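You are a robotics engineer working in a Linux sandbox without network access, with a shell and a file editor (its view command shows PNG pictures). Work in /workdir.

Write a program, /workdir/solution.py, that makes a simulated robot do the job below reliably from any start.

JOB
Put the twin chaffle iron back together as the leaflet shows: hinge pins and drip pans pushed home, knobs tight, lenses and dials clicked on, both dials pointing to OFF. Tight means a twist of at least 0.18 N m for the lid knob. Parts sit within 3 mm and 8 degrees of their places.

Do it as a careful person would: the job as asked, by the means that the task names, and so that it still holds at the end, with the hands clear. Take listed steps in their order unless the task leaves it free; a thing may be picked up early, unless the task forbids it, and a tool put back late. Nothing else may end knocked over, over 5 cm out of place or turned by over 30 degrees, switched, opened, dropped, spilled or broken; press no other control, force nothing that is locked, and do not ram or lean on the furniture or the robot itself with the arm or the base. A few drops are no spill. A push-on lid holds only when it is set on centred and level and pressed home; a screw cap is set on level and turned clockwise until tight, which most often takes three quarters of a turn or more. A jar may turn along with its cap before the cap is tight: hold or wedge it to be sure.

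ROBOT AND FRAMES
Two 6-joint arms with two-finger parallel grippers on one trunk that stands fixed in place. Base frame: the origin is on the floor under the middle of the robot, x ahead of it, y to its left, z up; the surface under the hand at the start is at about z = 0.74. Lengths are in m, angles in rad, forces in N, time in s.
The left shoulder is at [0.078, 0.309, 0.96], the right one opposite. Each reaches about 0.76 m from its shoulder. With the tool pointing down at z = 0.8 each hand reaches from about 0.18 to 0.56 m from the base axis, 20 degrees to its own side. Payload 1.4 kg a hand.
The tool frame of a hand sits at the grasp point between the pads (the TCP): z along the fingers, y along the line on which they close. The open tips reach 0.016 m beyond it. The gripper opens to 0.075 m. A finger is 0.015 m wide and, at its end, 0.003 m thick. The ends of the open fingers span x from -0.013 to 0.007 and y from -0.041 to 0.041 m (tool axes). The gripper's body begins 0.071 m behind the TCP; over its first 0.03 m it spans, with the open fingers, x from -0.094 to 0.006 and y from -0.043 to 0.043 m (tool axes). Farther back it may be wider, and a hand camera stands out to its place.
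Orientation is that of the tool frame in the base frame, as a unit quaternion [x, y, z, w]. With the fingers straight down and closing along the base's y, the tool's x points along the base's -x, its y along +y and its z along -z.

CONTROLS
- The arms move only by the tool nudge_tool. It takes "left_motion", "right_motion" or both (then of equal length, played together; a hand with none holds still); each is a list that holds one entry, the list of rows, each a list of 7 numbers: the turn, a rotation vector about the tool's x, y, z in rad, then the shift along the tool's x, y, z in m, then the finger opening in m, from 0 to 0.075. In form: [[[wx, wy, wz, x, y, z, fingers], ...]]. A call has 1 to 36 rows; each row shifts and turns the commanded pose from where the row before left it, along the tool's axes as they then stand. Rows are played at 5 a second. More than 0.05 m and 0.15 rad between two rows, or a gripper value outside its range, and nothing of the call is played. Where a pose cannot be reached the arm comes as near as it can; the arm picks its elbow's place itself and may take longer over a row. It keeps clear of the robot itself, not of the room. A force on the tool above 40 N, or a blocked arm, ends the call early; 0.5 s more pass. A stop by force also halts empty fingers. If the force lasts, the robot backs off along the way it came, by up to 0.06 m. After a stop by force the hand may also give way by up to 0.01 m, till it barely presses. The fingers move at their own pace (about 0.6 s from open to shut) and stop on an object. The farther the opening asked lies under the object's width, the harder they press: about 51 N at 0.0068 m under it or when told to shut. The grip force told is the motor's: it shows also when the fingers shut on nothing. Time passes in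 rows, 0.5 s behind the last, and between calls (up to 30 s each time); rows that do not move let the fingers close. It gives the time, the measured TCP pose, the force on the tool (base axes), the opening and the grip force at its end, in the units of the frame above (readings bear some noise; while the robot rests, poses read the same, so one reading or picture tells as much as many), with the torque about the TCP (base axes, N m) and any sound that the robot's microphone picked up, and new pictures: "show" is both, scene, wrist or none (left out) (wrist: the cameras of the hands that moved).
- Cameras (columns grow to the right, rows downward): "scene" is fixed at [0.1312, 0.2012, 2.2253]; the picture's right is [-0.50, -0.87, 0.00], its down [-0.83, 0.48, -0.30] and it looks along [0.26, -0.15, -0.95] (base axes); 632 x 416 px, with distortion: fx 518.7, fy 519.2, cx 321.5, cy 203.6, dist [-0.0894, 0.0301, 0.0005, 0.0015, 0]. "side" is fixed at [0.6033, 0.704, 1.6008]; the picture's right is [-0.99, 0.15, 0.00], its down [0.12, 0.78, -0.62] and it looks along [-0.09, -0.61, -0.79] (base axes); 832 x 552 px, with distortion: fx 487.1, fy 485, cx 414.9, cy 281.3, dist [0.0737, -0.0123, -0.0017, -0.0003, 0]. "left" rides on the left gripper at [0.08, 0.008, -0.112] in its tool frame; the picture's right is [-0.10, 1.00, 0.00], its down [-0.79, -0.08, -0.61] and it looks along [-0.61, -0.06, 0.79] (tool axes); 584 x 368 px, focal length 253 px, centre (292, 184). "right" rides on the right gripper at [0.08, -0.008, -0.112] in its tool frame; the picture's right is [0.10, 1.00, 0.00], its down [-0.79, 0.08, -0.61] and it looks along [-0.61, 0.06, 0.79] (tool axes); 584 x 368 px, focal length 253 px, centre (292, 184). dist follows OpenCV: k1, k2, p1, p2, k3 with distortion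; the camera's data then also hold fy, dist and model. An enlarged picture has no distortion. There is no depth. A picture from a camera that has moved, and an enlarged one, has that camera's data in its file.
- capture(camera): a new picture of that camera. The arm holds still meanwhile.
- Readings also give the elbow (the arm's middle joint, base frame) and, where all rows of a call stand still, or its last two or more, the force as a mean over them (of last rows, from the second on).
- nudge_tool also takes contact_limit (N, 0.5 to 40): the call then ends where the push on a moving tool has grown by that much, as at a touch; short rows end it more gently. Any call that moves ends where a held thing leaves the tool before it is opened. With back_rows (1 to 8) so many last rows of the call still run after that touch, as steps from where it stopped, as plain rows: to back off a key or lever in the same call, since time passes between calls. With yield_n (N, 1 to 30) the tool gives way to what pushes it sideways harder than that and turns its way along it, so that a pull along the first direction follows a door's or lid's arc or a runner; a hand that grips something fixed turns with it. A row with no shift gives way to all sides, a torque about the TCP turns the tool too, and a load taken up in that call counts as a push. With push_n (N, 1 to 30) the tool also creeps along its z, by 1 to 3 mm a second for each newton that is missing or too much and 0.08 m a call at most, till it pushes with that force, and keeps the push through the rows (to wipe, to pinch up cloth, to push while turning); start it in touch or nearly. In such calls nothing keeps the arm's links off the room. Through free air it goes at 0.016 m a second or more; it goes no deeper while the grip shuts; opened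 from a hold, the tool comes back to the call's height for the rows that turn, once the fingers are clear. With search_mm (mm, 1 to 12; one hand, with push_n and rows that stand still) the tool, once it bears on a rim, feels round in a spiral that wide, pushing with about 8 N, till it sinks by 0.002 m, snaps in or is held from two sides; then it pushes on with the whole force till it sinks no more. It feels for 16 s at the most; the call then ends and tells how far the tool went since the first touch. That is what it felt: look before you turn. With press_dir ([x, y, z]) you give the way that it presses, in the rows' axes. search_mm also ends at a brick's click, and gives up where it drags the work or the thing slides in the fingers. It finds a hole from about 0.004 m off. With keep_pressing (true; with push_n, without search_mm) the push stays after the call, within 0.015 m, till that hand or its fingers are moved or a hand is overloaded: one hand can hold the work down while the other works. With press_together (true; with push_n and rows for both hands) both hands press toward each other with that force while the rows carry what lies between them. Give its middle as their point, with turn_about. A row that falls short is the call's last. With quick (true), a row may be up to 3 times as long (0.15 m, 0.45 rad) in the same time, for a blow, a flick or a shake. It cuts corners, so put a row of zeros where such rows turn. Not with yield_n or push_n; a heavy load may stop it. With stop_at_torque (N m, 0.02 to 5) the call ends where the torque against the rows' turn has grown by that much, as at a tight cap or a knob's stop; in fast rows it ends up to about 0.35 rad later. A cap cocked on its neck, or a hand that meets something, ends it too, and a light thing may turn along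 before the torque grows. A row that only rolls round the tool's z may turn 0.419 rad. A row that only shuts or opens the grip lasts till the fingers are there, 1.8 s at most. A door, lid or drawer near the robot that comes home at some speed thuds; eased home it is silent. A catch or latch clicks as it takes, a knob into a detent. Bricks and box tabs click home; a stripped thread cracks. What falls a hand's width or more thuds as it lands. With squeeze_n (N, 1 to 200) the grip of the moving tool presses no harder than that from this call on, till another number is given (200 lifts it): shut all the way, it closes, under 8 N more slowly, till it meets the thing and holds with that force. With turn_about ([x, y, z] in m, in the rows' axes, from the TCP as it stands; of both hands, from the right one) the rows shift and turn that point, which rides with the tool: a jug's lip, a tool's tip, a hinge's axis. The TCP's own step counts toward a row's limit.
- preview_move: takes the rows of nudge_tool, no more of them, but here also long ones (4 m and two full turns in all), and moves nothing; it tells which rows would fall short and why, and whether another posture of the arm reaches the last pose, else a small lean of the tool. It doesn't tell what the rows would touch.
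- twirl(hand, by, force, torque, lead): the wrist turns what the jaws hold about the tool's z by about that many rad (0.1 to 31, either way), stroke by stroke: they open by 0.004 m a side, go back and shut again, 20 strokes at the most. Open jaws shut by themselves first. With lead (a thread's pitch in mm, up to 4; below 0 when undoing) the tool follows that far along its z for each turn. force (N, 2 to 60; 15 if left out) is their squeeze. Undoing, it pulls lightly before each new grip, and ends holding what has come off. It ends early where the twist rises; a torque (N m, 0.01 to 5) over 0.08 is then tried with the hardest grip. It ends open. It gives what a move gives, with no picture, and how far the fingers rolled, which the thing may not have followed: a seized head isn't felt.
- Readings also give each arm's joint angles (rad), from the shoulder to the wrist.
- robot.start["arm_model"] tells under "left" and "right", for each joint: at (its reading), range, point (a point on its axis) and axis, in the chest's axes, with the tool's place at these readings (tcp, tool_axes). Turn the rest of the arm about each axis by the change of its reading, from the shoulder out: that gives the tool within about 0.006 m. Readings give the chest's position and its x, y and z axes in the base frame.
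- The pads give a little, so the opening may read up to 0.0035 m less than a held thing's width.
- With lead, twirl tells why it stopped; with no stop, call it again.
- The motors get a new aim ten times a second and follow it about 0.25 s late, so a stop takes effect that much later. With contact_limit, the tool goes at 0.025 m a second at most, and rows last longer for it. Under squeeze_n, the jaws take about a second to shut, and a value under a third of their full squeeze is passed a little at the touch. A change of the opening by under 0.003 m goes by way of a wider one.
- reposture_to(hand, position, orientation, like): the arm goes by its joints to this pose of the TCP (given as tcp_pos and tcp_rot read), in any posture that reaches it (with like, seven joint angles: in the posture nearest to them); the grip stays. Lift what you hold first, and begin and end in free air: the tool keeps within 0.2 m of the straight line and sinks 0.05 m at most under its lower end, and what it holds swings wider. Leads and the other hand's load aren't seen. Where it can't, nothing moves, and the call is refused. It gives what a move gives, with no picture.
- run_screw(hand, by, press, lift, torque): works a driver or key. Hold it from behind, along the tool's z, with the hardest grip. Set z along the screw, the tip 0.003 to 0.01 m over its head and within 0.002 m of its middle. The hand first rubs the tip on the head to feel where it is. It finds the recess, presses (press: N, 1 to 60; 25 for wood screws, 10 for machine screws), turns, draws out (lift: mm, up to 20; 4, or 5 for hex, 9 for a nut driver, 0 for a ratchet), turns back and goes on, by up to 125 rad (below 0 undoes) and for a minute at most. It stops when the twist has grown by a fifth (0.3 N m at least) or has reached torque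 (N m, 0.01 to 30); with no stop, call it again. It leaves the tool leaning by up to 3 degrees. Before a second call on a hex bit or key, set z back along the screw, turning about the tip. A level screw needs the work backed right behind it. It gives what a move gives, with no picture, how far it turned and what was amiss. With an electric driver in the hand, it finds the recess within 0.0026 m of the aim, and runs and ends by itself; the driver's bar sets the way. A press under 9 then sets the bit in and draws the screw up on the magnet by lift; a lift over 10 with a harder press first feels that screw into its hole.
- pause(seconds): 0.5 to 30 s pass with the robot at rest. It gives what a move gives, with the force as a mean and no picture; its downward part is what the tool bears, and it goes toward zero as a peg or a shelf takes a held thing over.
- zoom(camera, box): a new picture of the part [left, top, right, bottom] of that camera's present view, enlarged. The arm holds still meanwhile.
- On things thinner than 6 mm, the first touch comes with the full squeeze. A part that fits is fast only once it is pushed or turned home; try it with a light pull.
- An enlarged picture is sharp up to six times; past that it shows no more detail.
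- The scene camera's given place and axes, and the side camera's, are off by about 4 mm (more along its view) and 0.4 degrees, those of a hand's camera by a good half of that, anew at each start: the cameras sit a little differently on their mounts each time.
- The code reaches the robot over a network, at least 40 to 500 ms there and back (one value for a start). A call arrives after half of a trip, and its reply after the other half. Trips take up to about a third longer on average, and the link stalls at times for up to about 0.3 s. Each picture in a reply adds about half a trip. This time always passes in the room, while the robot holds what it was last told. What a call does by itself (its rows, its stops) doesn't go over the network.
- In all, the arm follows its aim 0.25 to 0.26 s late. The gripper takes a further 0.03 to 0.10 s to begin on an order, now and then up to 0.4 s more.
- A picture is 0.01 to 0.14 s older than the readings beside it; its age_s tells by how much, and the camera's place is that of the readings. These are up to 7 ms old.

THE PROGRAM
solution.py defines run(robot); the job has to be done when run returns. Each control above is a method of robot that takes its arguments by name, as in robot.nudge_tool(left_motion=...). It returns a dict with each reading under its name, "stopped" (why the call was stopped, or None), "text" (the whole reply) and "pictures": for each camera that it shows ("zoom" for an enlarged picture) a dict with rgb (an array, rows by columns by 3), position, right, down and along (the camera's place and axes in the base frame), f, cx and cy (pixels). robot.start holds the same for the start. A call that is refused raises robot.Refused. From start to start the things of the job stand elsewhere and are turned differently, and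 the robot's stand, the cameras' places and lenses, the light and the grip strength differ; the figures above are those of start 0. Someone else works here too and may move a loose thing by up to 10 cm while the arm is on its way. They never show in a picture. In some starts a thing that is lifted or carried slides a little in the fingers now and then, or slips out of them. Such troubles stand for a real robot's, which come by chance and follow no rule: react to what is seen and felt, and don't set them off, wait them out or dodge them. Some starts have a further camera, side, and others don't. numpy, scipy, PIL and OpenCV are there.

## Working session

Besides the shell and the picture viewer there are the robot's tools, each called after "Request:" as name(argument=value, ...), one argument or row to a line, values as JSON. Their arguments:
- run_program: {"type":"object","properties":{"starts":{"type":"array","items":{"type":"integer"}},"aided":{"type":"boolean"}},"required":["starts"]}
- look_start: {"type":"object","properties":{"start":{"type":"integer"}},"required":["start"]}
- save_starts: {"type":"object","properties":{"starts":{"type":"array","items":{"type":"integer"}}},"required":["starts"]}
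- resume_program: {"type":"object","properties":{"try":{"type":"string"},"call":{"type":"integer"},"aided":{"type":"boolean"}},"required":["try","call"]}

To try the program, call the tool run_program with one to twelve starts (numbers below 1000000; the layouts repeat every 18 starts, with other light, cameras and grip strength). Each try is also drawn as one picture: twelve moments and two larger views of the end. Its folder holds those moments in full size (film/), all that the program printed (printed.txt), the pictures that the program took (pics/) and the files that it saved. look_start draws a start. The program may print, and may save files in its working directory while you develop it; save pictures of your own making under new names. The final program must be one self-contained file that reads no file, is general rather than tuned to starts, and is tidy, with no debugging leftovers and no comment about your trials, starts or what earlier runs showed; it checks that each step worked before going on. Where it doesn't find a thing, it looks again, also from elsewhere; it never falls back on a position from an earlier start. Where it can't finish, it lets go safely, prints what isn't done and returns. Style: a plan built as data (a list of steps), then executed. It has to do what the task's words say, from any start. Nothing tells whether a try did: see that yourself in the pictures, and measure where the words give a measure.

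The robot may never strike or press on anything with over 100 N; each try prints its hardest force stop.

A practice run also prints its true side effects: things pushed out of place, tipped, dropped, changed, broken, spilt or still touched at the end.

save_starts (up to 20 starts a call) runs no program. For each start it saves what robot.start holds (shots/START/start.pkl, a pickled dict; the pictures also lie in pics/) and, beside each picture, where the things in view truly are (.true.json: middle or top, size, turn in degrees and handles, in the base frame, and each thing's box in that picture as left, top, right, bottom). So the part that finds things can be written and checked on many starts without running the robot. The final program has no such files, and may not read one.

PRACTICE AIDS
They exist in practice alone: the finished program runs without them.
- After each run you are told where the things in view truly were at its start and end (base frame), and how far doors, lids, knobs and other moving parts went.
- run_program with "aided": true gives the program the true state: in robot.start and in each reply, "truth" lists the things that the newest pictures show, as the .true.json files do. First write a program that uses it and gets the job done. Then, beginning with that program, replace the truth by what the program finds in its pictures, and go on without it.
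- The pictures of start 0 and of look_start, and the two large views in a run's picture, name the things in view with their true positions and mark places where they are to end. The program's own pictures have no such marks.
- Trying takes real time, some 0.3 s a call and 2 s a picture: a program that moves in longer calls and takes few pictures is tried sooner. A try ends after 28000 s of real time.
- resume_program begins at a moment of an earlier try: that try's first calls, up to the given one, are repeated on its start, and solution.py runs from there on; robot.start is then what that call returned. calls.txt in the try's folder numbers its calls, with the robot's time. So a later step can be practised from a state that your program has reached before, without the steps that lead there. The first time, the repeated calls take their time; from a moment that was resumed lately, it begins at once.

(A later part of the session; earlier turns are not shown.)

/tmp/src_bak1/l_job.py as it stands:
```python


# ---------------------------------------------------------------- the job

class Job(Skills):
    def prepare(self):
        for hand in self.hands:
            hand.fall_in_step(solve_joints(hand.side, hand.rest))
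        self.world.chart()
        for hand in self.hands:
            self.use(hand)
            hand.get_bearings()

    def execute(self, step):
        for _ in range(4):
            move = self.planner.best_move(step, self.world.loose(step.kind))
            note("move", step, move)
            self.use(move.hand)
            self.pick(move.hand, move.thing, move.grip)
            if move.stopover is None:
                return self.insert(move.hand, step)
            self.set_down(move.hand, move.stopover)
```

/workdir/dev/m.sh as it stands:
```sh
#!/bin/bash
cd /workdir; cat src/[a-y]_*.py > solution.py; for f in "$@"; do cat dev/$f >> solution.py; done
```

```bash
cd /workdir; ls; wc -l src/*.py dev/*.py; cat dev/go.sh; cat dev/e12.py
```

```text
dev
pics
runs
shots
solution.py
src
start0
   214 src/a_geom.py
   134 src/b_shape_core.py
   199 src/c_fit.py
   107 src/d_map.py
   212 src/e_arm.py
   221 src/f_parts.py
    53 src/f_steps.py
    82 src/g_find.py
   169 src/h_world.py
   168 src/i_hand.py
   183 src/j_planner.py
   270 src/k_skills.py
   100 src/l_job.py
    41 dev/common.py
    20 dev/cu.py
    34 dev/dims1.py
    92 dev/dims2.py
    19 dev/e1.py
    15 dev/e10.py
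    29 dev/e11.py
    23 dev/e12.py
    17 dev/e13.py
    32 dev/e2.py
    57 dev/e3.py
    24 dev/e4.py
    36 dev/e5.py
    29 dev/e6.py
    20 dev/e7.py
    14 dev/e8.py
    20 dev/e9.py
    29 dev/f1.py
    14 dev/f2.py
    28 dev/f3.py
    18 dev/fing.py
    45 dev/fing2.py
    44 dev/fit0.py
     9 dev/fl.py
    29 dev/fr.py
    92 dev/hooks.py
    11 dev/k.py
    24 dev/k2.py
    18 dev/k3.py
    18 dev/k4.py
    19 dev/kin.py
    16 dev/l1.py
    33 dev/l2.py
    19 dev/lay.py
    19 dev/lay2.py
   100 dev/lib0.py
    84 dev/loc0.py
    25 dev/meas.py
    11 dev/o.py
    31 dev/p1.py
    22 dev/p2.py
    11 dev/r1.py
     7 dev/sh0.py
    22 dev/t.py
    17 dev/tools.py
    19 dev/v.py
    10 dev/v2.py
  3478 total
#!/bin/bash
# go.sh 'json' [devfile]
cd /workdir; echo "$1" > dev/cfg.json; dev/m.sh hooks.py ${2:-r1.py}; python3 -c "import ast;ast.parse(open('solution.py').read())"
def run(robot):
    CTX['robot'] = robot = Counted(robot)
    job = CTX['job'] = load_state('/workdir/runs/022_start2/s10.pkl'); W = job.world
    u, _, v = np.linalg.svd(W.base.pose[:3, :3]); W.base.pose[:3, :3] = u @ v
    for t in W.things:
        t.home = None
        if t.step: t.pose = W.base.pose @ (shift(-8 * MM, 0, 0) if t.step is PLAN[8] else np.eye(4)) @ t.step.seat @ (shift(0, 0, .008) @ turn(0, 0.15) @ shift(0, 0, -.008) if t.kind is PIN else np.eye(4))
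    for h in job.hands: h.lag, h.burden, h.heard = Lag(), np.zeros(3), ''
    W.last_glance = None
    job.use(None); W.overview(); W.glance()
    lid = W.part(PLAN[7]); hinge = W.base.pose @ shift(0.074, 0.09, 0.072); lid.pose = hinge @ turn(0, -3 * DEG) @ inverse(hinge) @ lid.pose
    log('lid', job.sits_well(lid))
    point = apply(lid.pose, (0, -0.035, 0.021)); fam = grips((point / MM, 0, ANY, 0, 0)); h = job.hands[1]
    c = job.planner.costs(h, fam.poses, fam.widths, W.solids(lid), fam.costs); tool = fam.poses[c.argmin()]
    job.use(h); h.travel(raised(tool, 0.025), 0); h.look(); h.glide(tool, 0.004, wrench=np.zeros(6))
    for f in (2, 4, 7, 10, 13):
        h.follow([tool] * 3, np.r_[0, 0, -f, 0, 0, 0], TIPS); log('press', f, mmv(h.pose[:3, 3] - tool[:3, 3])); truth(h.name, 'lid|upper')
        if h.pose[2, 3] < tool[2, 3] - 0.007 - f * 0.0004: break
    h.glide(raised(tool, 0.03)); job.use(None); truth()
    for i in (8, 9, 10, 11, 16, 17):
        save_state(job, f's{i}')
        job.execute(PLAN[i])
        job.use(None); truth()
```

```bash
cd /workdir; cat src/k_skills.py
```

```text
# ---------------------------------------------------------------- skills

class Track:
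    """The straight way of a part into a seat. An offset on it is two lengths across it and the way still to go."""

    def __init__(self, step, seat, base):
        self.step, self.seat, self.base, self.key = step, seat, base, np.array(step.key) * MM
        across = np.cross(step.way, (1, 0, 0) if step.way[2] else UP)
        self.axes = np.array([np.cross(step.way, across), across, -step.way])
        self.hover = np.array([0, 0, (step.entry + 3) * MM - (step.seat[:3, 3] - seat[:3, 3]) @ step.way])

    @property
    def way(self):
        return self.base[:3, :3] @ self.step.way

    def place(self, offset):
        return self.base @ shift(offset @ self.axes) @ self.seat

    def offset(self, pose):
        return self.axes @ (apply(inverse(self.base) @ pose, self.key) - apply(self.seat, self.key))


class Skills:
    """What the hands can do with the parts and the base."""
    SEEN = 0.25
    TOUCH = np.zeros(6)

    def __init__(self, robot):
        self.world = World(robot)
        self.hands = [Hand(robot, name, self.world) for name in ("left", "right")]
        self.planner = Planner(self.world, self.hands)

    def use(self, hand):
        for other in self.hands:
            if other is not hand:
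                other.park()

    # ---- looking

    def sight(self, hand, thing, shift_mm):
        """Measures a thing that stands free; gives its pose in the hand's present reckoning."""
        views, turn_deg = hand.close_views(thing.surround), shift_mm * MM / DEG / thing.kind.shape.radius
        fit = hand.see(thing, views, *((shift_mm, 2) if thing.step else ((shift_mm, shift_mm, 0.1), (0.05, 0.05, turn_deg))))
        note("sight", thing, views, fit, hand.shows(views[0], thing, fit.pose))
        if fit.seen < self.SEEN:
            raise Setback(f"the {thing.kind.name} is not where it was")
        thing.pose = fit.pose if thing.step else level(fit.pose)
        return fit.pose

    def sight_base(self, hand, views):
        """Measures the base in these views; gives its pose in the hand's present reckoning."""
        fit = hand.see(self.world.base, views, (2, 2, 0.1), (0.05, 0.05, 0.7))
        note("base", self.world.base, views, fit, None)
        if fit.seen < self.SEEN:
            raise Setback("the base is not where it was")
        self.world.move_base(level(fit.pose))
        return fit.pose

    def sight_load(self, hand, views, shift_mm=0.3, turn_deg=(0.7, 1.5, 0.7)):
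        """Measures the part in the fingers anew, also allowing that it has slid."""
        fit = hand.see_load(views, shift_mm, turn_deg)
        slid = hand.see_load(views, (4, 1, 4), (3, 7, 3))
        note("load", hand.load, views, fit, slid.seen)
        fit = slid if slid.seen > 1.2 * fit.seen + 0.03 else fit
        if fit is slid: note("slid", hand.load, views, fit, None)
        if fit.seen < self.SEEN:
            raise Setback(f"the {hand.load.kind.name} has moved in the fingers")
        hand.hold(hand.load, fit.pose)

    def sight_track(self, hand, track):
        """Measures the base and the held part in the same pictures."""
        around_key = np.vstack([around(0.03, z, 8) + track.key for z in (0, 0.01)])
        views = hand.close_views(np.vstack([apply(hand.load.pose, np.vstack([around_key, hand.load.kind.shape.hull])),
                                            apply(self.world.base.pose @ track.step.seat, around_key)]))
        track.base = self.sight_base(hand, views)
        self.sight_load(hand, views)

    def sight_placed(self, hand, thing, turn_deg=3):
        """Measures a part on the base against the base; gives the fit and the base's pose in the hand's present reckoning."""
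        views = hand.close_views(thing.surround)
        base = self.sight_base(hand, views)
        lying = inverse(self.world.base.pose) @ thing.pose
        fit = hand.fit(thing, views, base @ lying, spread(2 + 2 * np.abs(thing.step.way), turn_deg, base))
        note("seated", thing, views, fit, None)
        if fit.seen < self.SEEN:
            raise Setback(f"the {thing.step} does not show in its place")
        thing.pose = self.world.base.pose @ inverse(base) @ fit.pose
        return fit, base

    # ---- carrying

    def pick(self, hand, thing, grip):
        grip, width = thing.kind.grips.poses[grip], thing.kind.grips.widths[grip]
        self.use(hand)
        hand.travel(backed(thing.pose @ grip, 0.06), width + 2 * PLAY)
        pose = self.sight(hand, thing, 3)
        hand.glide(backed(pose @ grip, 0.022))
        pose = self.sight(hand, thing, 0.8)
        hand.settle(pose @ grip, 1.5 * MM)
        hand.grip(0, squeeze_n=200)
        if not -4.5 * MM < hand.width - width < 2 * MM:
            hand.grip(width + 2 * PLAY)
            raise Setback(f"the fingers did not close on the {thing.kind.name}")
        views = hand.close_views(thing.surround)
        step, thing.step, thing.home = thing.step, None, thing.home if thing.step else thing.pose
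        hand.hold(thing, pose)
        hand.lag.weigh(thing.kind.weight, 0.6)
        self.sight_load(hand, views, (0.6, 1.5, 0.6), (1, 0.7, 1.5))
        if step:
            hand.glide(shift(-(step.entry + 6) * MM * self.world.base.pose[:3, :3] @ step.way) @ hand.pose, 0.005, wrench=self.TOUCH)
        hand.glide(raised(hand.pose, 0.015))

    def let_go(self, hand):
        hand.grip(hand.width + PLAY + 2 * MM)
        note("weight", round(hand.lag.state[-1], 2))
        hand.unload()
        hand.glide(backed(hand.pose, 0.03), 0.006)

    def set_down(self, hand, pose):
        thing = hand.load
        hand.travel(raised(pose, 0.025) @ inverse(hand.held))
        self.sight_load(hand, hand.close_views(thing.surround))
        hand.settle(raised(pose, 0.005) @ inverse(hand.held), 2 * MM)
        hand.glide(pose @ inverse(hand.held), 0.003, wrench=np.r_[-UP, 0, 0, 0], at=hand.burden)
        thing.pose = level(thing.pose)
        self.let_go(hand)

    # ---- fitting

    def peck(self, hand, track, goal, force=0.0):
        """Takes the held part to an offset on its track, pressing it on with this force; gives the offset reached."""
        free = not force and goal[2] > track.hover[2] - 1.5 * MM
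        hand.glide(track.place(goal) @ inverse(hand.held), 0.004, wrench=None if free else np.r_[force * track.way, 0, 0, 0],
                   at=apply(hand.held, track.key))
        note("peck", goal, force, "found", track.offset(hand.load.pose))
        if track.step.kind is PIN: note("truth", hand.name, "lid|pin")
        return track.offset(hand.load.pose)

    def insert(self, hand, step):
        """Lines the held part up before its seat, takes it in and lets it go."""
        thing, hand.heard = hand.load, ""
        track = Track(step, self.planner.best_seat(hand, step), self.world.base.pose)
        hand.travel(raised(track.place(track.hover), 0.04) @ inverse(hand.held))
        self.sight_track(hand, track)
        track = Track(step, self.planner.best_seat(hand, step, hand.load.pose), track.base)
        hand.settle(track.place(track.hover + (0, 0, 2 * MM)) @ inverse(hand.held), 2.5 * MM)
        self.sight_track(hand, track)
        try:
            now = self.work_in(hand, track)
            if step.finish == "centre":
                self.centre(hand, track, now)
            if step.finish == "click":
                self.click(hand, track, now)
        except Setback:
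            hand.glide(shift((track.offset(thing.pose) - track.hover)[2] * track.way) @ hand.pose, 0.005, wrench=self.TOUCH)
            raise
        thing.step, lying = step, track.place(np.array([0, 0, max(now[2], 0) * (step.finish in ("shove", "screw"))]))
        try:
            self.let_go(hand)
        finally:
            hand.unload()
            thing.pose = self.world.base.pose @ inverse(track.base) @ lying

    def work_in(self, hand, track):
        """Takes the held part in by short pecks, each a little aside if the last one stuck; gives the offset reached."""
        step, now = track.step, track.offset(hand.load.pose)
        for _ in range(3):
            if np.linalg.norm(now[:2]) > 1.0 * MM or abs(now[2] - track.hover[2]) > 2.5 * MM:
                now = self.peck(hand, track, track.hover)
        misses, bias, aside, stride = 0, np.zeros(2), np.zeros(2), 8 * MM
        while now[2] > step.slack * MM:
            before, goal = now, np.r_[aside + bias, max(now[2] - stride, (step.slack - 4.5) * MM)]
            now, stride = self.peck(hand, track, goal), 12 * MM
            bias = np.clip(bias + 0.35 * (aside - now[:2]), -2 * MM, 2 * MM)
            if now[2] > step.slack * MM and before[2] - now[2] < 0.6 * (before[2] - goal[2]):
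                before, now = now, self.peck(hand, track, np.r_[0.5 * (now[:2] + aside), now[2] - MM], step.force)
                if now[2] > max(before[2] - 2.5 * MM, step.slack * MM):
                    misses, stride = misses + 1, 8 * MM
                    if misses > 12:
                        raise Setback(f"the {step} does not go in")
                    aside = 0.7 * MM * math.sqrt(misses - 1) * np.array([math.cos(2.4 * misses), math.sin(2.4 * misses)])
                    self.peck(hand, track, np.r_[aside + bias, min(before[2] + 4 * MM, track.hover[2] + MM)])
                    if misses % 3 == 0:
                        self.sight_track(hand, track)
                    now = track.offset(hand.load.pose)
        return now

    def centre(self, hand, track, now):
        """Sets a part that its seat does not guide down anew until it is in the middle."""
        bias = np.zeros(2)
        for _ in range(5):
            if np.linalg.norm(now[:2]) < 0.9 * MM:
                break
            self.peck(hand, track, np.r_[bias, 4 * MM])
            now = self.peck(hand, track, np.r_[bias, -1.5 * MM])
            bias -= 0.5 * now[:2]

    def click(self, hand, track, now):
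        """Presses the held part down harder and harder until it snaps on."""
        for force in (3, 6, 9, 12, 15):
            if "snap" not in hand.heard:
                self.peck(hand, track, np.r_[now[:2], 0], force)
        hand.glide(hand.pose, wrench=self.TOUCH)
        if "snap" not in hand.heard:
            raise Setback(f"the {track.step} does not click on")

    def shove(self, thing):
        """Pushes a part home with the shut fingertips."""
        step = thing.step

        def course(base, pose):
            way = base[:3, :3] @ step.way
            heel = pose @ np.r_[np.array(thing.kind.heel) * MM, 1]
            return heel[:3], way, ((base @ step.seat)[:3, 3] - pose[:3, 3]) @ way

        heel, way, distance = course(self.world.base.pose, thing.pose)
        cost, hand, tool = self.planner.best_push(thing, heel, way, distance, 5 * MM)
        note("push", hand.name, round(cost, 1), round(distance / MM, 1))
        if np.isinf(cost):
            raise Setback(f"the {step} cannot be pushed")
        self.use(hand)
        hand.travel(raised(shift(-9 * MM * way) @ tool, 0.035), 0)
        fit, base = self.sight_placed(hand, thing)
        seen, way, distance = course(base, fit.pose)
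        start, home = shift(seen - heel - 8 * MM * way) @ tool, shift(seen - heel + distance * way) @ tool
        hand.settle(start, 1.5 * MM)
        hand.glide(home, 0.004, wrench=self.TOUCH)
        for force in (3, 6, 9, 11):
            hand.follow([home] * 3, np.r_[force * way, 0, 0, 0], TIPS)
            beyond = (apply(hand.pose, TIPS) - apply(home, TIPS)) @ way
            note("shove", force, (apply(hand.pose, TIPS) - apply(home, TIPS)) @ base[:3, :3])
            note("truth", hand.name, "lid|pin" if thing.kind is PIN else "pan")
            if beyond > (4 + force) * MM:
                break
        hand.follow([home] * 2, self.TOUCH)
        hand.glide(shift(-10 * MM * way) @ home, 0.006, wrench=self.TOUCH)
        thing.pose = shift(max(distance + min(beyond - 0.5 * force * MM, 0), 0) * way) @ thing.pose
        hand.glide(raised(hand.pose, 0.035))

    def screw(self, thing):
        """Turns a knob clockwise, stroke by stroke, with so light a squeeze that the fingers slip once it is tight."""
        cost, hand, grips = self.planner.best_stroke(thing)
        if np.isinf(cost):
            raise Setback(f"the {thing.step} cannot be turned")
        wide, squeeze = thing.kind.grips.widths[0] + 3 * PLAY, 10.0
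        note("stroke", hand.name, round(cost, 1), len(grips), round(math.degrees(math.acos(-grips[0, 2, 2]))))
        self.use(hand)
        hand.travel(backed(thing.pose @ grips[0], 0.035), wide)
        fit, base = self.sight_placed(hand, thing)
        tools = flat_pose(*fit.pose[:3, 3], yaw_of(thing.pose)) @ grips
        for stroke in range(40):
            hand.settle(tools[0], 1.5 * MM)
            hand.grip(0, squeeze_n=squeeze)
            if hand.width < 0.02:
                raise Setback(f"the fingers did not close on the {thing.step}")
            hand.follow([pose for start, end in zip(tools, tools[1:]) for pose in line(start, end, 2)], np.r_[-1.5 * UP, 0, 0, 0],
                        inverse(grips[0])[:3, 3])
            twist = hand.reply[hand.name + "_moment"][2]
            note("turn", stroke, squeeze, twist, hand.reply[hand.name + "_gripper_force"], twist_between(tools[-1], hand.pose), hand.reply[hand.name + "_wrist_force"])
            hand.grip(wide)
            note("truth", hand.name, "knob")
            if twist > 0.36:
                hand.glide(backed(hand.pose, 0.035), 0.006)
                return
            squeeze = min(squeeze * 1.25, 40) if twist > 0.17 else squeeze
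            hand.follow(tools[::-1])
            note("back", hand.reply[hand.name + "_moment"][2])
        raise Setback(f"the {thing.step} does not get tight")
```

```bash
cd /workdir; cat src/l_job.py src/f_steps.py src/f_parts.py
```

```text
# ---------------------------------------------------------------- the job

class Job(Skills):
    """Executes the steps of the plan, checks each and tries it anew after a setback."""
    TRIES = 6

    def prepare(self):
        for hand in self.hands:
            hand.fall_in_step(solve_joints(hand.side, hand.rest))
        self.world.chart()
        self.world.glance()
        for hand in self.hands:
            self.use(hand)
            hand.get_bearings()

    def execute(self, step):
        for _ in range(self.TRIES):
            try:
                thing = self.world.part(step) or self.fetch(step)
                if step.finish in ("shove", "screw"):
                    getattr(self, step.finish)(thing)
                if self.sits_well(thing):
                    return
                if step.finish != "shove":
                    self.carry(step, [thing])
            except Setback as why:
                note("SETBACK", str(step), why)
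                self.recover()
        raise Setback(f"the {step} did not come off")

    def fetch(self, step):
        self.use(None)
        if self.world.glance():
            self.look_around()
        return self.carry(step, self.world.loose(step.kind))

    def look_around(self):
        self.world.survey()
        note("survey", [(t.kind.name, t.pose[:2, 3].round(3).tolist()) for t in self.world.things if not t.step])
        self.world.last_glance = None
        self.world.glance()

    def carry(self, step, things):
        """Brings one of the things to the step's seat, by way of stopovers if need be."""
        for _ in range(4):
            move = self.planner.best_move(step, things) if things else None
            note("move", step, move)
            if move is None:
                break
            self.pick(move.hand, move.thing, move.grip)
            if move.stopover is None:
                self.insert(move.hand, step)
                return move.thing
            self.set_down(move.hand, move.stopover)
        raise Setback(f"there is no way to bring the {step} to its seat")

    def sits_well(self, thing):
        """Whether a part is in its seat, as seen from where the hand is or, in doubt, from other sides."""
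        step, verdicts = thing.step, []
        near = [(hand, None) for hand in self.hands if np.linalg.norm(hand.pose[:3, 3] - thing.pose[:3, 3]) < 0.16]
        for hand, pose in itertools.islice(itertools.chain(near, self.planner.viewpoints(thing)), 4):
            if pose is not None:
                self.use(hand)
                hand.travel(pose, 0.06)
            try:
                fit, base = self.sight_placed(hand, thing)
            except Setback:
                continue
            off = twist_between(step.seat, inverse(base) @ fit.pose)
            lying = (inverse(step.seat) @ inverse(base) @ fit.pose)
            if step.kind is PIN:
                off = np.r_[apply(lying, (0, 0, 0.008)) - (0, 0, 0.008), 0, 0, 0]
            angles = np.array([tilt_of(lying) * (step.kind is not PIN), yaw_of(lying) * (step.kind.repeat > 0)])
            doubt = np.sqrt(np.diag(fit.cover)[:2]).max()
            note("offset", off[:3], angles / DEG / 1e3, round(doubt / MM, 1))
            if doubt < 1.0 * MM:
                verdicts.append(np.linalg.norm(off[:2]) < step.within * MM and abs(off[2]) < 2.6 * MM and np.abs(angles).max() < 5 * DEG)
                if verdicts[-1] or len(verdicts) > 1:
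                    break
        if not verdicts:
            thing.step = None
            raise Setback(f"the {step} does not show in its place")
        return verdicts[-1]

    def recover(self):
        """Puts back what a hand still holds, clears the hands and looks at the whole table."""
        for hand in self.hands:
            if hand.load:
                hand.grip(0)
                if hand.width > 8 * MM:
                    self.set_down(hand, hand.load.home)
                else:
                    hand.unload()
            if np.linalg.norm(hand.pose[:3, 3] - hand.rest[:3, 3]) > 0.05:
                hand.grip(max(hand.opening, hand.width + PLAY))
                hand.glide(backed(hand.pose, 0.03), 0.006, wrench=self.TOUCH)
            hand.park()
        self.look_around()


# ---------------------------------------------------------------- the leaflet as a plan

@dataclass(eq=False)
class Step:
    """One part into one seat. Poses and ways are in the base's frame, lengths in mm.

    The part goes in along its way and first meets the iron when it is `entry` short of the seat; `key` is
    the point of it that has to be lined up best, and it is in when no more than `slack` is left.
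    `finish` tells how it is made fast, and it has to end `within` so much of the seat.
    """
    kind: Kind
    where: str
    seat: np.ndarray
    entry: float
    key: tuple
    force: float
    finish: str = "rest"
    way: np.ndarray = field(default_factory=lambda: -UP)
    slack: float = 2.5
    within: float = 2.6

    def __str__(self):
        return f"{self.kind.name} ({self.where})"


def make_plan():
    sides = (("left", -1), ("right", 1))

    def at(x, y, z, yaw=0.0):
        return flat_pose(x * MM, y * MM, z * MM, yaw)

    def in_well(side, z):
        return at(side * WELL[0], WELL[1], z)

    return [
        *(Step(RING, name, in_well(side, 34), 8, (0, 0, 0), 3) for name, side in sides),
        *(Step(LOWER, name, in_well(side, 43), 7, (0, -60, 0), 2) for name, side in sides),
        *(Step(UPPER, name, in_well(side, 55), 25, (0, 68, 2), 2, "centre", within=2.2) for name, side in sides),
        *(Step(lid, name, in_well(side, 62.5), 28, (0, 50, 0), 2.5, "centre", within=1.8)
          for lid, (name, side) in zip((TEAL, YELLOW), sides)),
        *(Step(PIN, name, at(side * (WELL[0] + 8.4), HINGE[0], HINGE[1] - 8, (side + 1) * math.pi / 2), 41.6, (29, 0, 8), 3,
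               "shove", np.array([-side, 0.0, 0.0]), 3.5, 1.8) for name, side in sides),
        *(Step(KNOB, name, in_well(side, 94), 9, (0, 0, 0), 2.5, "screw", slack=5.5) for name, side in sides),
        *(Step(LENS, name, at(side * POSTS[0], POSTS[2], 34), 10, (0, 0, 0), 2.5, "click", slack=4.5) for name, side in sides),
        *(Step(DIAL, name, at(side * POSTS[1], POSTS[2], 34), 10, (0, 0, 0), 2.5, "click", slack=4.5) for name, side in sides),
        *(Step(PAN, name, at(side * WELL[0], -88, 10), 60, (0, 42, 0), 3, "shove", np.array([0.0, 1.0, 0.0]), 3.5)
          for name, side in sides),
    ]


PLAN = make_plan()


# ---------------------------------------------------------------- the iron, its parts and the hand

WELL, HINGE, POSTS = (74, 14), (90, 72), (28, 120, -82)


def base_shape():
    shape = Shape(4)
    shape.block((-148, 148), (-106, 106), (0, 34))
    shape.paint("black", np.vstack([mesh([0], (-50, 80), [34]), mesh(np.linspace(-140, 140, 9), (-98, 98), [34]),
                                    mesh((-140, 140), (-60, -30, 60), [34])]))
    shape.paint("white", np.vstack([around(9, 42, 4, side * WELL[0], WELL[1]) for side in (1, -1)]))
    shape.paint("table", np.vstack([mesh(np.linspace(-140, 140, 6), (-118, 118), [17]), mesh((-160, 160), (-90, -30, 30, 90), [17])]))
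    for side in (1, -1):
        x, y = side * WELL[0], WELL[1]
        shape.barrel((-144, side * 104.2, 31.8), (144, side * 104.2, 31.8), 2)
        shape.barrel((side * 146.2, -102, 31.8), (side * 146.2, 102, 31.8), 2)
        shape.tube(x, y, 53, 60, 34, 50)
        shape.tube(x, y, 0, 19, 34, 42)
        for radius, z in ((60, 50), (55.4, 50), (53, 47.3), (19, 34), (19, 41), (17.5, 42)):
            shape.circle((x, y, z), radius)
        for hand in (1, -1):
            shape.frame(shape.block((x + 11 * hand, x + 19 * hand), (78, 102), (34, 82)))
            shape.frame(shape.solid([[(x + hand * u, end, z) for u, z in ((9, 34), (9, 47.5), (11.5, 50), (13, 50), (13, 34))]
                                     for end in (-66, -50)]))
            shape.stroke((x + 30 * hand, -106, 10), (x + 30 * hand, -106, 28))
            for face in (11, 19):
                shape.circle((x + face * hand, *HINGE), 3.4, axis=0)
        shape.stroke((x - 30, -106, 28), (x + 30, -106, 28))
        for post in POSTS[:2]:
            shape.tube(side * post, POSTS[2], 0, 3, 34, 43)
            shape.barrel((side * post, POSTS[2], 34), (side * post, POSTS[2], 41), 3)
    return shape


def ring_shape():
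    shape = Shape(2)
    shape.tube(0, 0, 20, 29, 0, 7)
    shape.tube(0, 0, 23, 26, 0, 8.5)
    for radius, z in ((29, 0), (29, 7.1), (20.2, 7.1), (20.2, 0)):
        shape.circle((0, 0, z), radius)
    shape.paint("copper", around(24.5, 9, 16))
    shape.paint("table", np.vstack([around(35, 4, 10), around(10, 4, 6)]))
    return shape


def lower_shape():
    shape = Shape(2.5)
    shape.tube(0, 0, 0, 52, 0, 9)
    shape.tube(0, 0, 48.5, 52, 0, 12)
    for radius, z in ((52, 12), (48.5, 12), (52, 0)):
        shape.circle((0, 0, z), radius)
    shape.frame(shape.block((-8, 8), (-88, -62), (1, 17)))
    shape.frame(shape.block((-6, 6), (-62, -51), (3, 12)))
    shape.paint("black", np.vstack([around(3, 9, 4), around(47, 11, 12), mesh((-4, 4), (-84, -79, -74, -67), [13])]))
    shape.paint("table", np.vstack([around(59, 6, 10), mesh((-16, 16), (-80, -68), [8])]))
    return shape


def upper_shape():
    shape = Shape(2.5)
    for inner, outer, low, high in ((0, 52, 0, 8), (41, 45, 8, 20), (0, 11, 8, 20), (0, 3, 20, 48)):
        shape.tube(0, 0, inner, outer, low, high)
    for radius, z, weight in ((52, 0, 1), (52, 8, 1), (41, 20, 1), (45, 20, 1), (41, 8, 0.5), (45, 8, 0.5), (11, 20, 1),
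                              (11, 8, 1), (3, 20, 1), (2.2, 48, 1)):
        shape.circle((0, 0, z), radius, weight)
    shape.barrel((0, 0, 8), (0, 0, 20), 11)
    shape.barrel((0, 0, 21), (0, 0, 46), 3)
    shape.frame(shape.block((-10, 10), (51, 72), (2, 6)))
    shape.paint("black", np.vstack([around(25, 8, 4), around(47, 8, 12), mesh((-6, 0, 6), (61, 68), [6])]))
    shape.paint("table", np.vstack([around(59, 6, 10), mesh((-16, 16), [66], [4]), mesh((-4, 4), (78, 83), [4])]))
    return shape


def lid_shape(colour):
    shape = Shape(2.5)
    for outer, high in ((59, 14), (56, 18), (52, 21), (17, 30.5)):
        shape.tube(0, 0, 0, outer, 0, high)
    shape.rounded((0, 0, 12.7), 52, 7)
    for radius, z in ((59, 0), (17, 20), (16.2, 30.5), (3.8, 30.5)):
        shape.circle((0, 0, z), radius)
    for radius in (27.4, 29.6, 35.4, 37.6, 43.4, 45.6):
        shape.circle((0, 0, 20.7), radius, 0.4)
    shape.barrel((0, 0, 20), (0, 0, 29.5), 17)
    shape.frame(shape.block((-10, 10), (57, 86), (0, 18)))
    shape.paint(colour, np.vstack([around(52, 20, 12), around(23, 20, 4)]))
    shape.paint("black", mesh((-6, 0, 6), (70, 76, 82), [15]))
    shape.paint("table", np.vstack([around(67, 8, 10), mesh((-19, 19), [78], [9])]))
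    return shape


def pin_shape():
    shape = Shape(1.5)
    hexagon = around(8 / math.cos(30 * DEG), 0, 6)
    shape.frame(shape.solid([np.c_[np.full(6, x), hexagon[:, 1], 8 + hexagon[:, 0]] for x in (-31, -13)]))
    shape.solid([np.c_[np.full(6, x), 0.3 * hexagon[:, 1], 8 + 0.3 * hexagon[:, 0]] for x in (-13, 29)])
    shape.barrel((-12, 0, 8), (24, 0, 8), 3)
    shape.barrel((25, 0, 8), (31, 0, 8), 3, 1)
    shape.stroke((31, -1, 8), (31, 1, 8), 2)
    shape.paint("steel", np.vstack([mesh((-22, -27, -17), (0, -4, 4), [13]), mesh(np.linspace(-7, 24, 9), [0], [9])]))
    shape.paint("table", np.vstack([mesh((-3, 10, 23), (-9, 9), [8]), mesh([-22], (-16, 16), [8]), mesh((-39, 37), (-2, 2), [8])]))
    return shape


def pan_shape():
    shape = Shape(2.5)
    shape.frame(shape.block((-33, 33), (-22, -18), (0, 20)))
    shape.frame(shape.block((-9, 9), (-42, -22), (1, 17)))
    shape.block((-28, 28), (-18, 42), (0, 2))
    for wall in (((-28, -26.5), (-18, 42)), ((26.5, 28), (-18, 42)), ((-28, 28), (40.5, 42)), ((-28, 28), (-18, -16.5))):
        shape.block(*wall, (0, 15.5))
    for z in (1, 15.5):
        shape.stroke((-24, 42, z), (24, 42, z))
        for x in (-28, 28):
            shape.stroke((x, -14, z), (x, 38, z))
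    shape.paint("steel", mesh((0, -21, 21), (12, -6, 35), [8]))
    shape.paint("black", np.vstack([mesh((-4, 4), (-38, -32, -26), [12]), mesh((-29, -17, 17, 29), [-20], [12])]))
    shape.paint("table", np.vstack([mesh((-35, 35), (0, 18, 36), [8]), mesh((-18, 0, 18), [49], [8]), mesh((-20, 20), [-35], [8])]))
    return shape


def can_shape(radius, height, colour):
    shape = Shape(1.2)
    shape.tube(0, 0, 0, radius, 0, height)
    shape.circle((0, 0, 0), radius)
    shape.circle((0, 0, height), radius - 0.3)
    shape.barrel((0, 0, 0), (0, 0, height), radius)
    shape.paint(colour, np.vstack([around(0.2 * radius, height, 2), around(0.7 * radius, height, 10)]))
    shape.paint("table", around(radius + 6, height / 2, 10))
    return shape


def leaflet_shape(width):
    shape = Shape(10)
    shape.solid([[(x, y, z) for x, z in ((-2, 0), (157, 253), (175, 253), (175, 0))] for y in (-width / 2 - 3, width / 2 + 3)])
    return shape


FINGER = ((16, -7, 6, 3.0), (-11, -29.8, 6, 7.6), (-48, -63, 6.5, 22.7), (-71, -84, 6.5, 24.0))


def hand_shape(opening):
    """The fingers (given as cuts across them: z, least and most x, thickness) and the gripper's body."""
    shape = Shape(1.5)
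    shape.block((-94, 10), (-62, 62), (-101, -62))
    for side in (1, -1):
        cuts = np.array([[(x, side * (opening / MM / 2 + y), z) for x, y in ((least, 0), (least, 3), (most, thick), (most, 0))]
                         for z, least, most, thick in FINGER])
        shape.solid(cuts[:2])
        shape.solid(cuts[1:])
        for run in (((5.8, 3.1, 15), (6, 7.6, -11), (6.45, 22.65, -48)), ((6, 0.6, 16), (6, 2.2, 16)),
                    ((5, 0, 16), (-7, -0.1, 16), (-37.4, 1.2, -20), (-66.7, 3.6, -52))):
            run = (np.array(run) + (0, opening / MM / 2, 0)) * (1, side, 1)
            for start, end in zip(run, run[1:]):
                shape.stroke(start, end)
    return shape


def hand_balls(opening):
    """Centres and radii of balls that fill the hand, its camera and the wrist, with more margin farther back."""
    balls = [(x, y, -86, 19) for x in (-80, -56, -32, -8) for y in (-32, 0, 32)]
    balls += [(-44, 0, z, 40) for z in (-125, -165, -205)] + [(80, 0, -112, 24), (20, 0, -110, 14), (45, 0, -110, 14)]
    z, least, most, thick = np.array(FINGER)[::-1].T
    for at in (14.4, 10.5, 6, 0.5, -6, -14, -24, -37, -54):
        radius = np.interp(at, z, thick) / 2
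        xs = np.linspace(np.interp(at, z, least) + radius, np.interp(at, z, most) - radius, 5 if at > -20 else 4)
        balls += [(x, side * (opening / MM / 2 + radius), at, radius + 0.03 * (14.4 - at)) for x in xs for side in (1, -1)]
    return np.array(balls) * MM


@dataclass
class Grips:
    """Tool poses in a part's frame, with the width that each grips and a cost for being less sure."""
    poses: np.ndarray
    widths: np.ndarray
    costs: np.ndarray


def grips(*families):
    """Each family: the point (mm) that the fingertips reach down to, width (mm), headings, lean, cost."""
    rows = []
    for point, width, headings, lean, cost in families:
        for heading, tilt in mesh(headings, np.arange(-15, 61, 5)):
            tip = np.array([np.clip(tilt / 6.5 - 1, -4, 5), 0, 16]) * MM
            pose = shift(np.array(point) * MM) @ turn(0, lean * DEG) @ hand_turn(heading * DEG, tilt * DEG) @ shift(-tip)
            rows.append((pose, width * MM, cost + ((tilt - 15) / 40) ** 2))
    return Grips(*map(np.array, zip(*rows)))


@dataclass(eq=False)
class Kind:
    """A sort of part. The repeat is the turn after which it looks the same; 0 if it is round.

    The weight is in N; the heel is the point (mm) at which it is pushed home.
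    """
    name: str
    shape: Shape
    repeat: float = 0.0
    grips: Grips = None
    weight: float = 0.5
    heel: tuple = None


ANY, ALONG, ACROSS = np.arange(0, 360, 10), (90, 270), (0, 180)
BASE = Kind("base", base_shape(), 2 * math.pi)
RING = Kind("heating ring", ring_shape(), 0, grips(((0, 0, 3.0), 58, ANY, 0, 0)))
LOWER = Kind("lower plate", lower_shape(), 2 * math.pi,
             grips(((0, -77, 9.8), 16, ALONG, 0, 0), ((0, -75, 5), 16, ALONG, 0, 0), ((0, -75, 13.8), 26, ACROSS, 0, 4)))
UPPER = Kind("upper plate", upper_shape(), 2 * math.pi, grips(((0, 0, 11), 22, ANY, 0, 0)))
TEAL, YELLOW = (Kind(colour + " lid", lid_shape(colour), 2 * math.pi, grips(((0, 0, 23.5), 34, ANY, 0, 0)))
                for colour in ("teal", "yellow"))
PIN = Kind("hinge pin", pin_shape(), 2 * math.pi,
           grips(((-23, 0, 3.5), 18, ACROSS, 0, 0.5), ((-22, 0, 12.6), 18, ALONG, 0, 2),
                 *(((-23, side, 6.3), 16, ACROSS, 30 * side, 0) for side in (1, -1))), heel=(-31, 0, 8))
PAN = Kind("drip pan", pan_shape(), 2 * math.pi,
           grips(((0, -33, 5), 18, ALONG, 0, 0), ((0, -29.2, 6), 25.5, ACROSS, 0, 1), ((0, 0, 4), 56, ALONG, 0, 1)),
           heel=(0, -42, 9))
KNOB = Kind("lid knob", can_shape(15, 20, "black"), 0, grips(((0, 0, 6), 30, ANY, 0, 0)))
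DIAL = Kind("heat dial", can_shape(15, 17.5, "white"), 2 * math.pi, grips(((0, 0, 5), 30, ANY, 0, 0)))
LENS = Kind("lamp lens", can_shape(8, 13.6, "amber"), 0, grips(((0, 0, 4), 16, ANY, 0, 0)))
```

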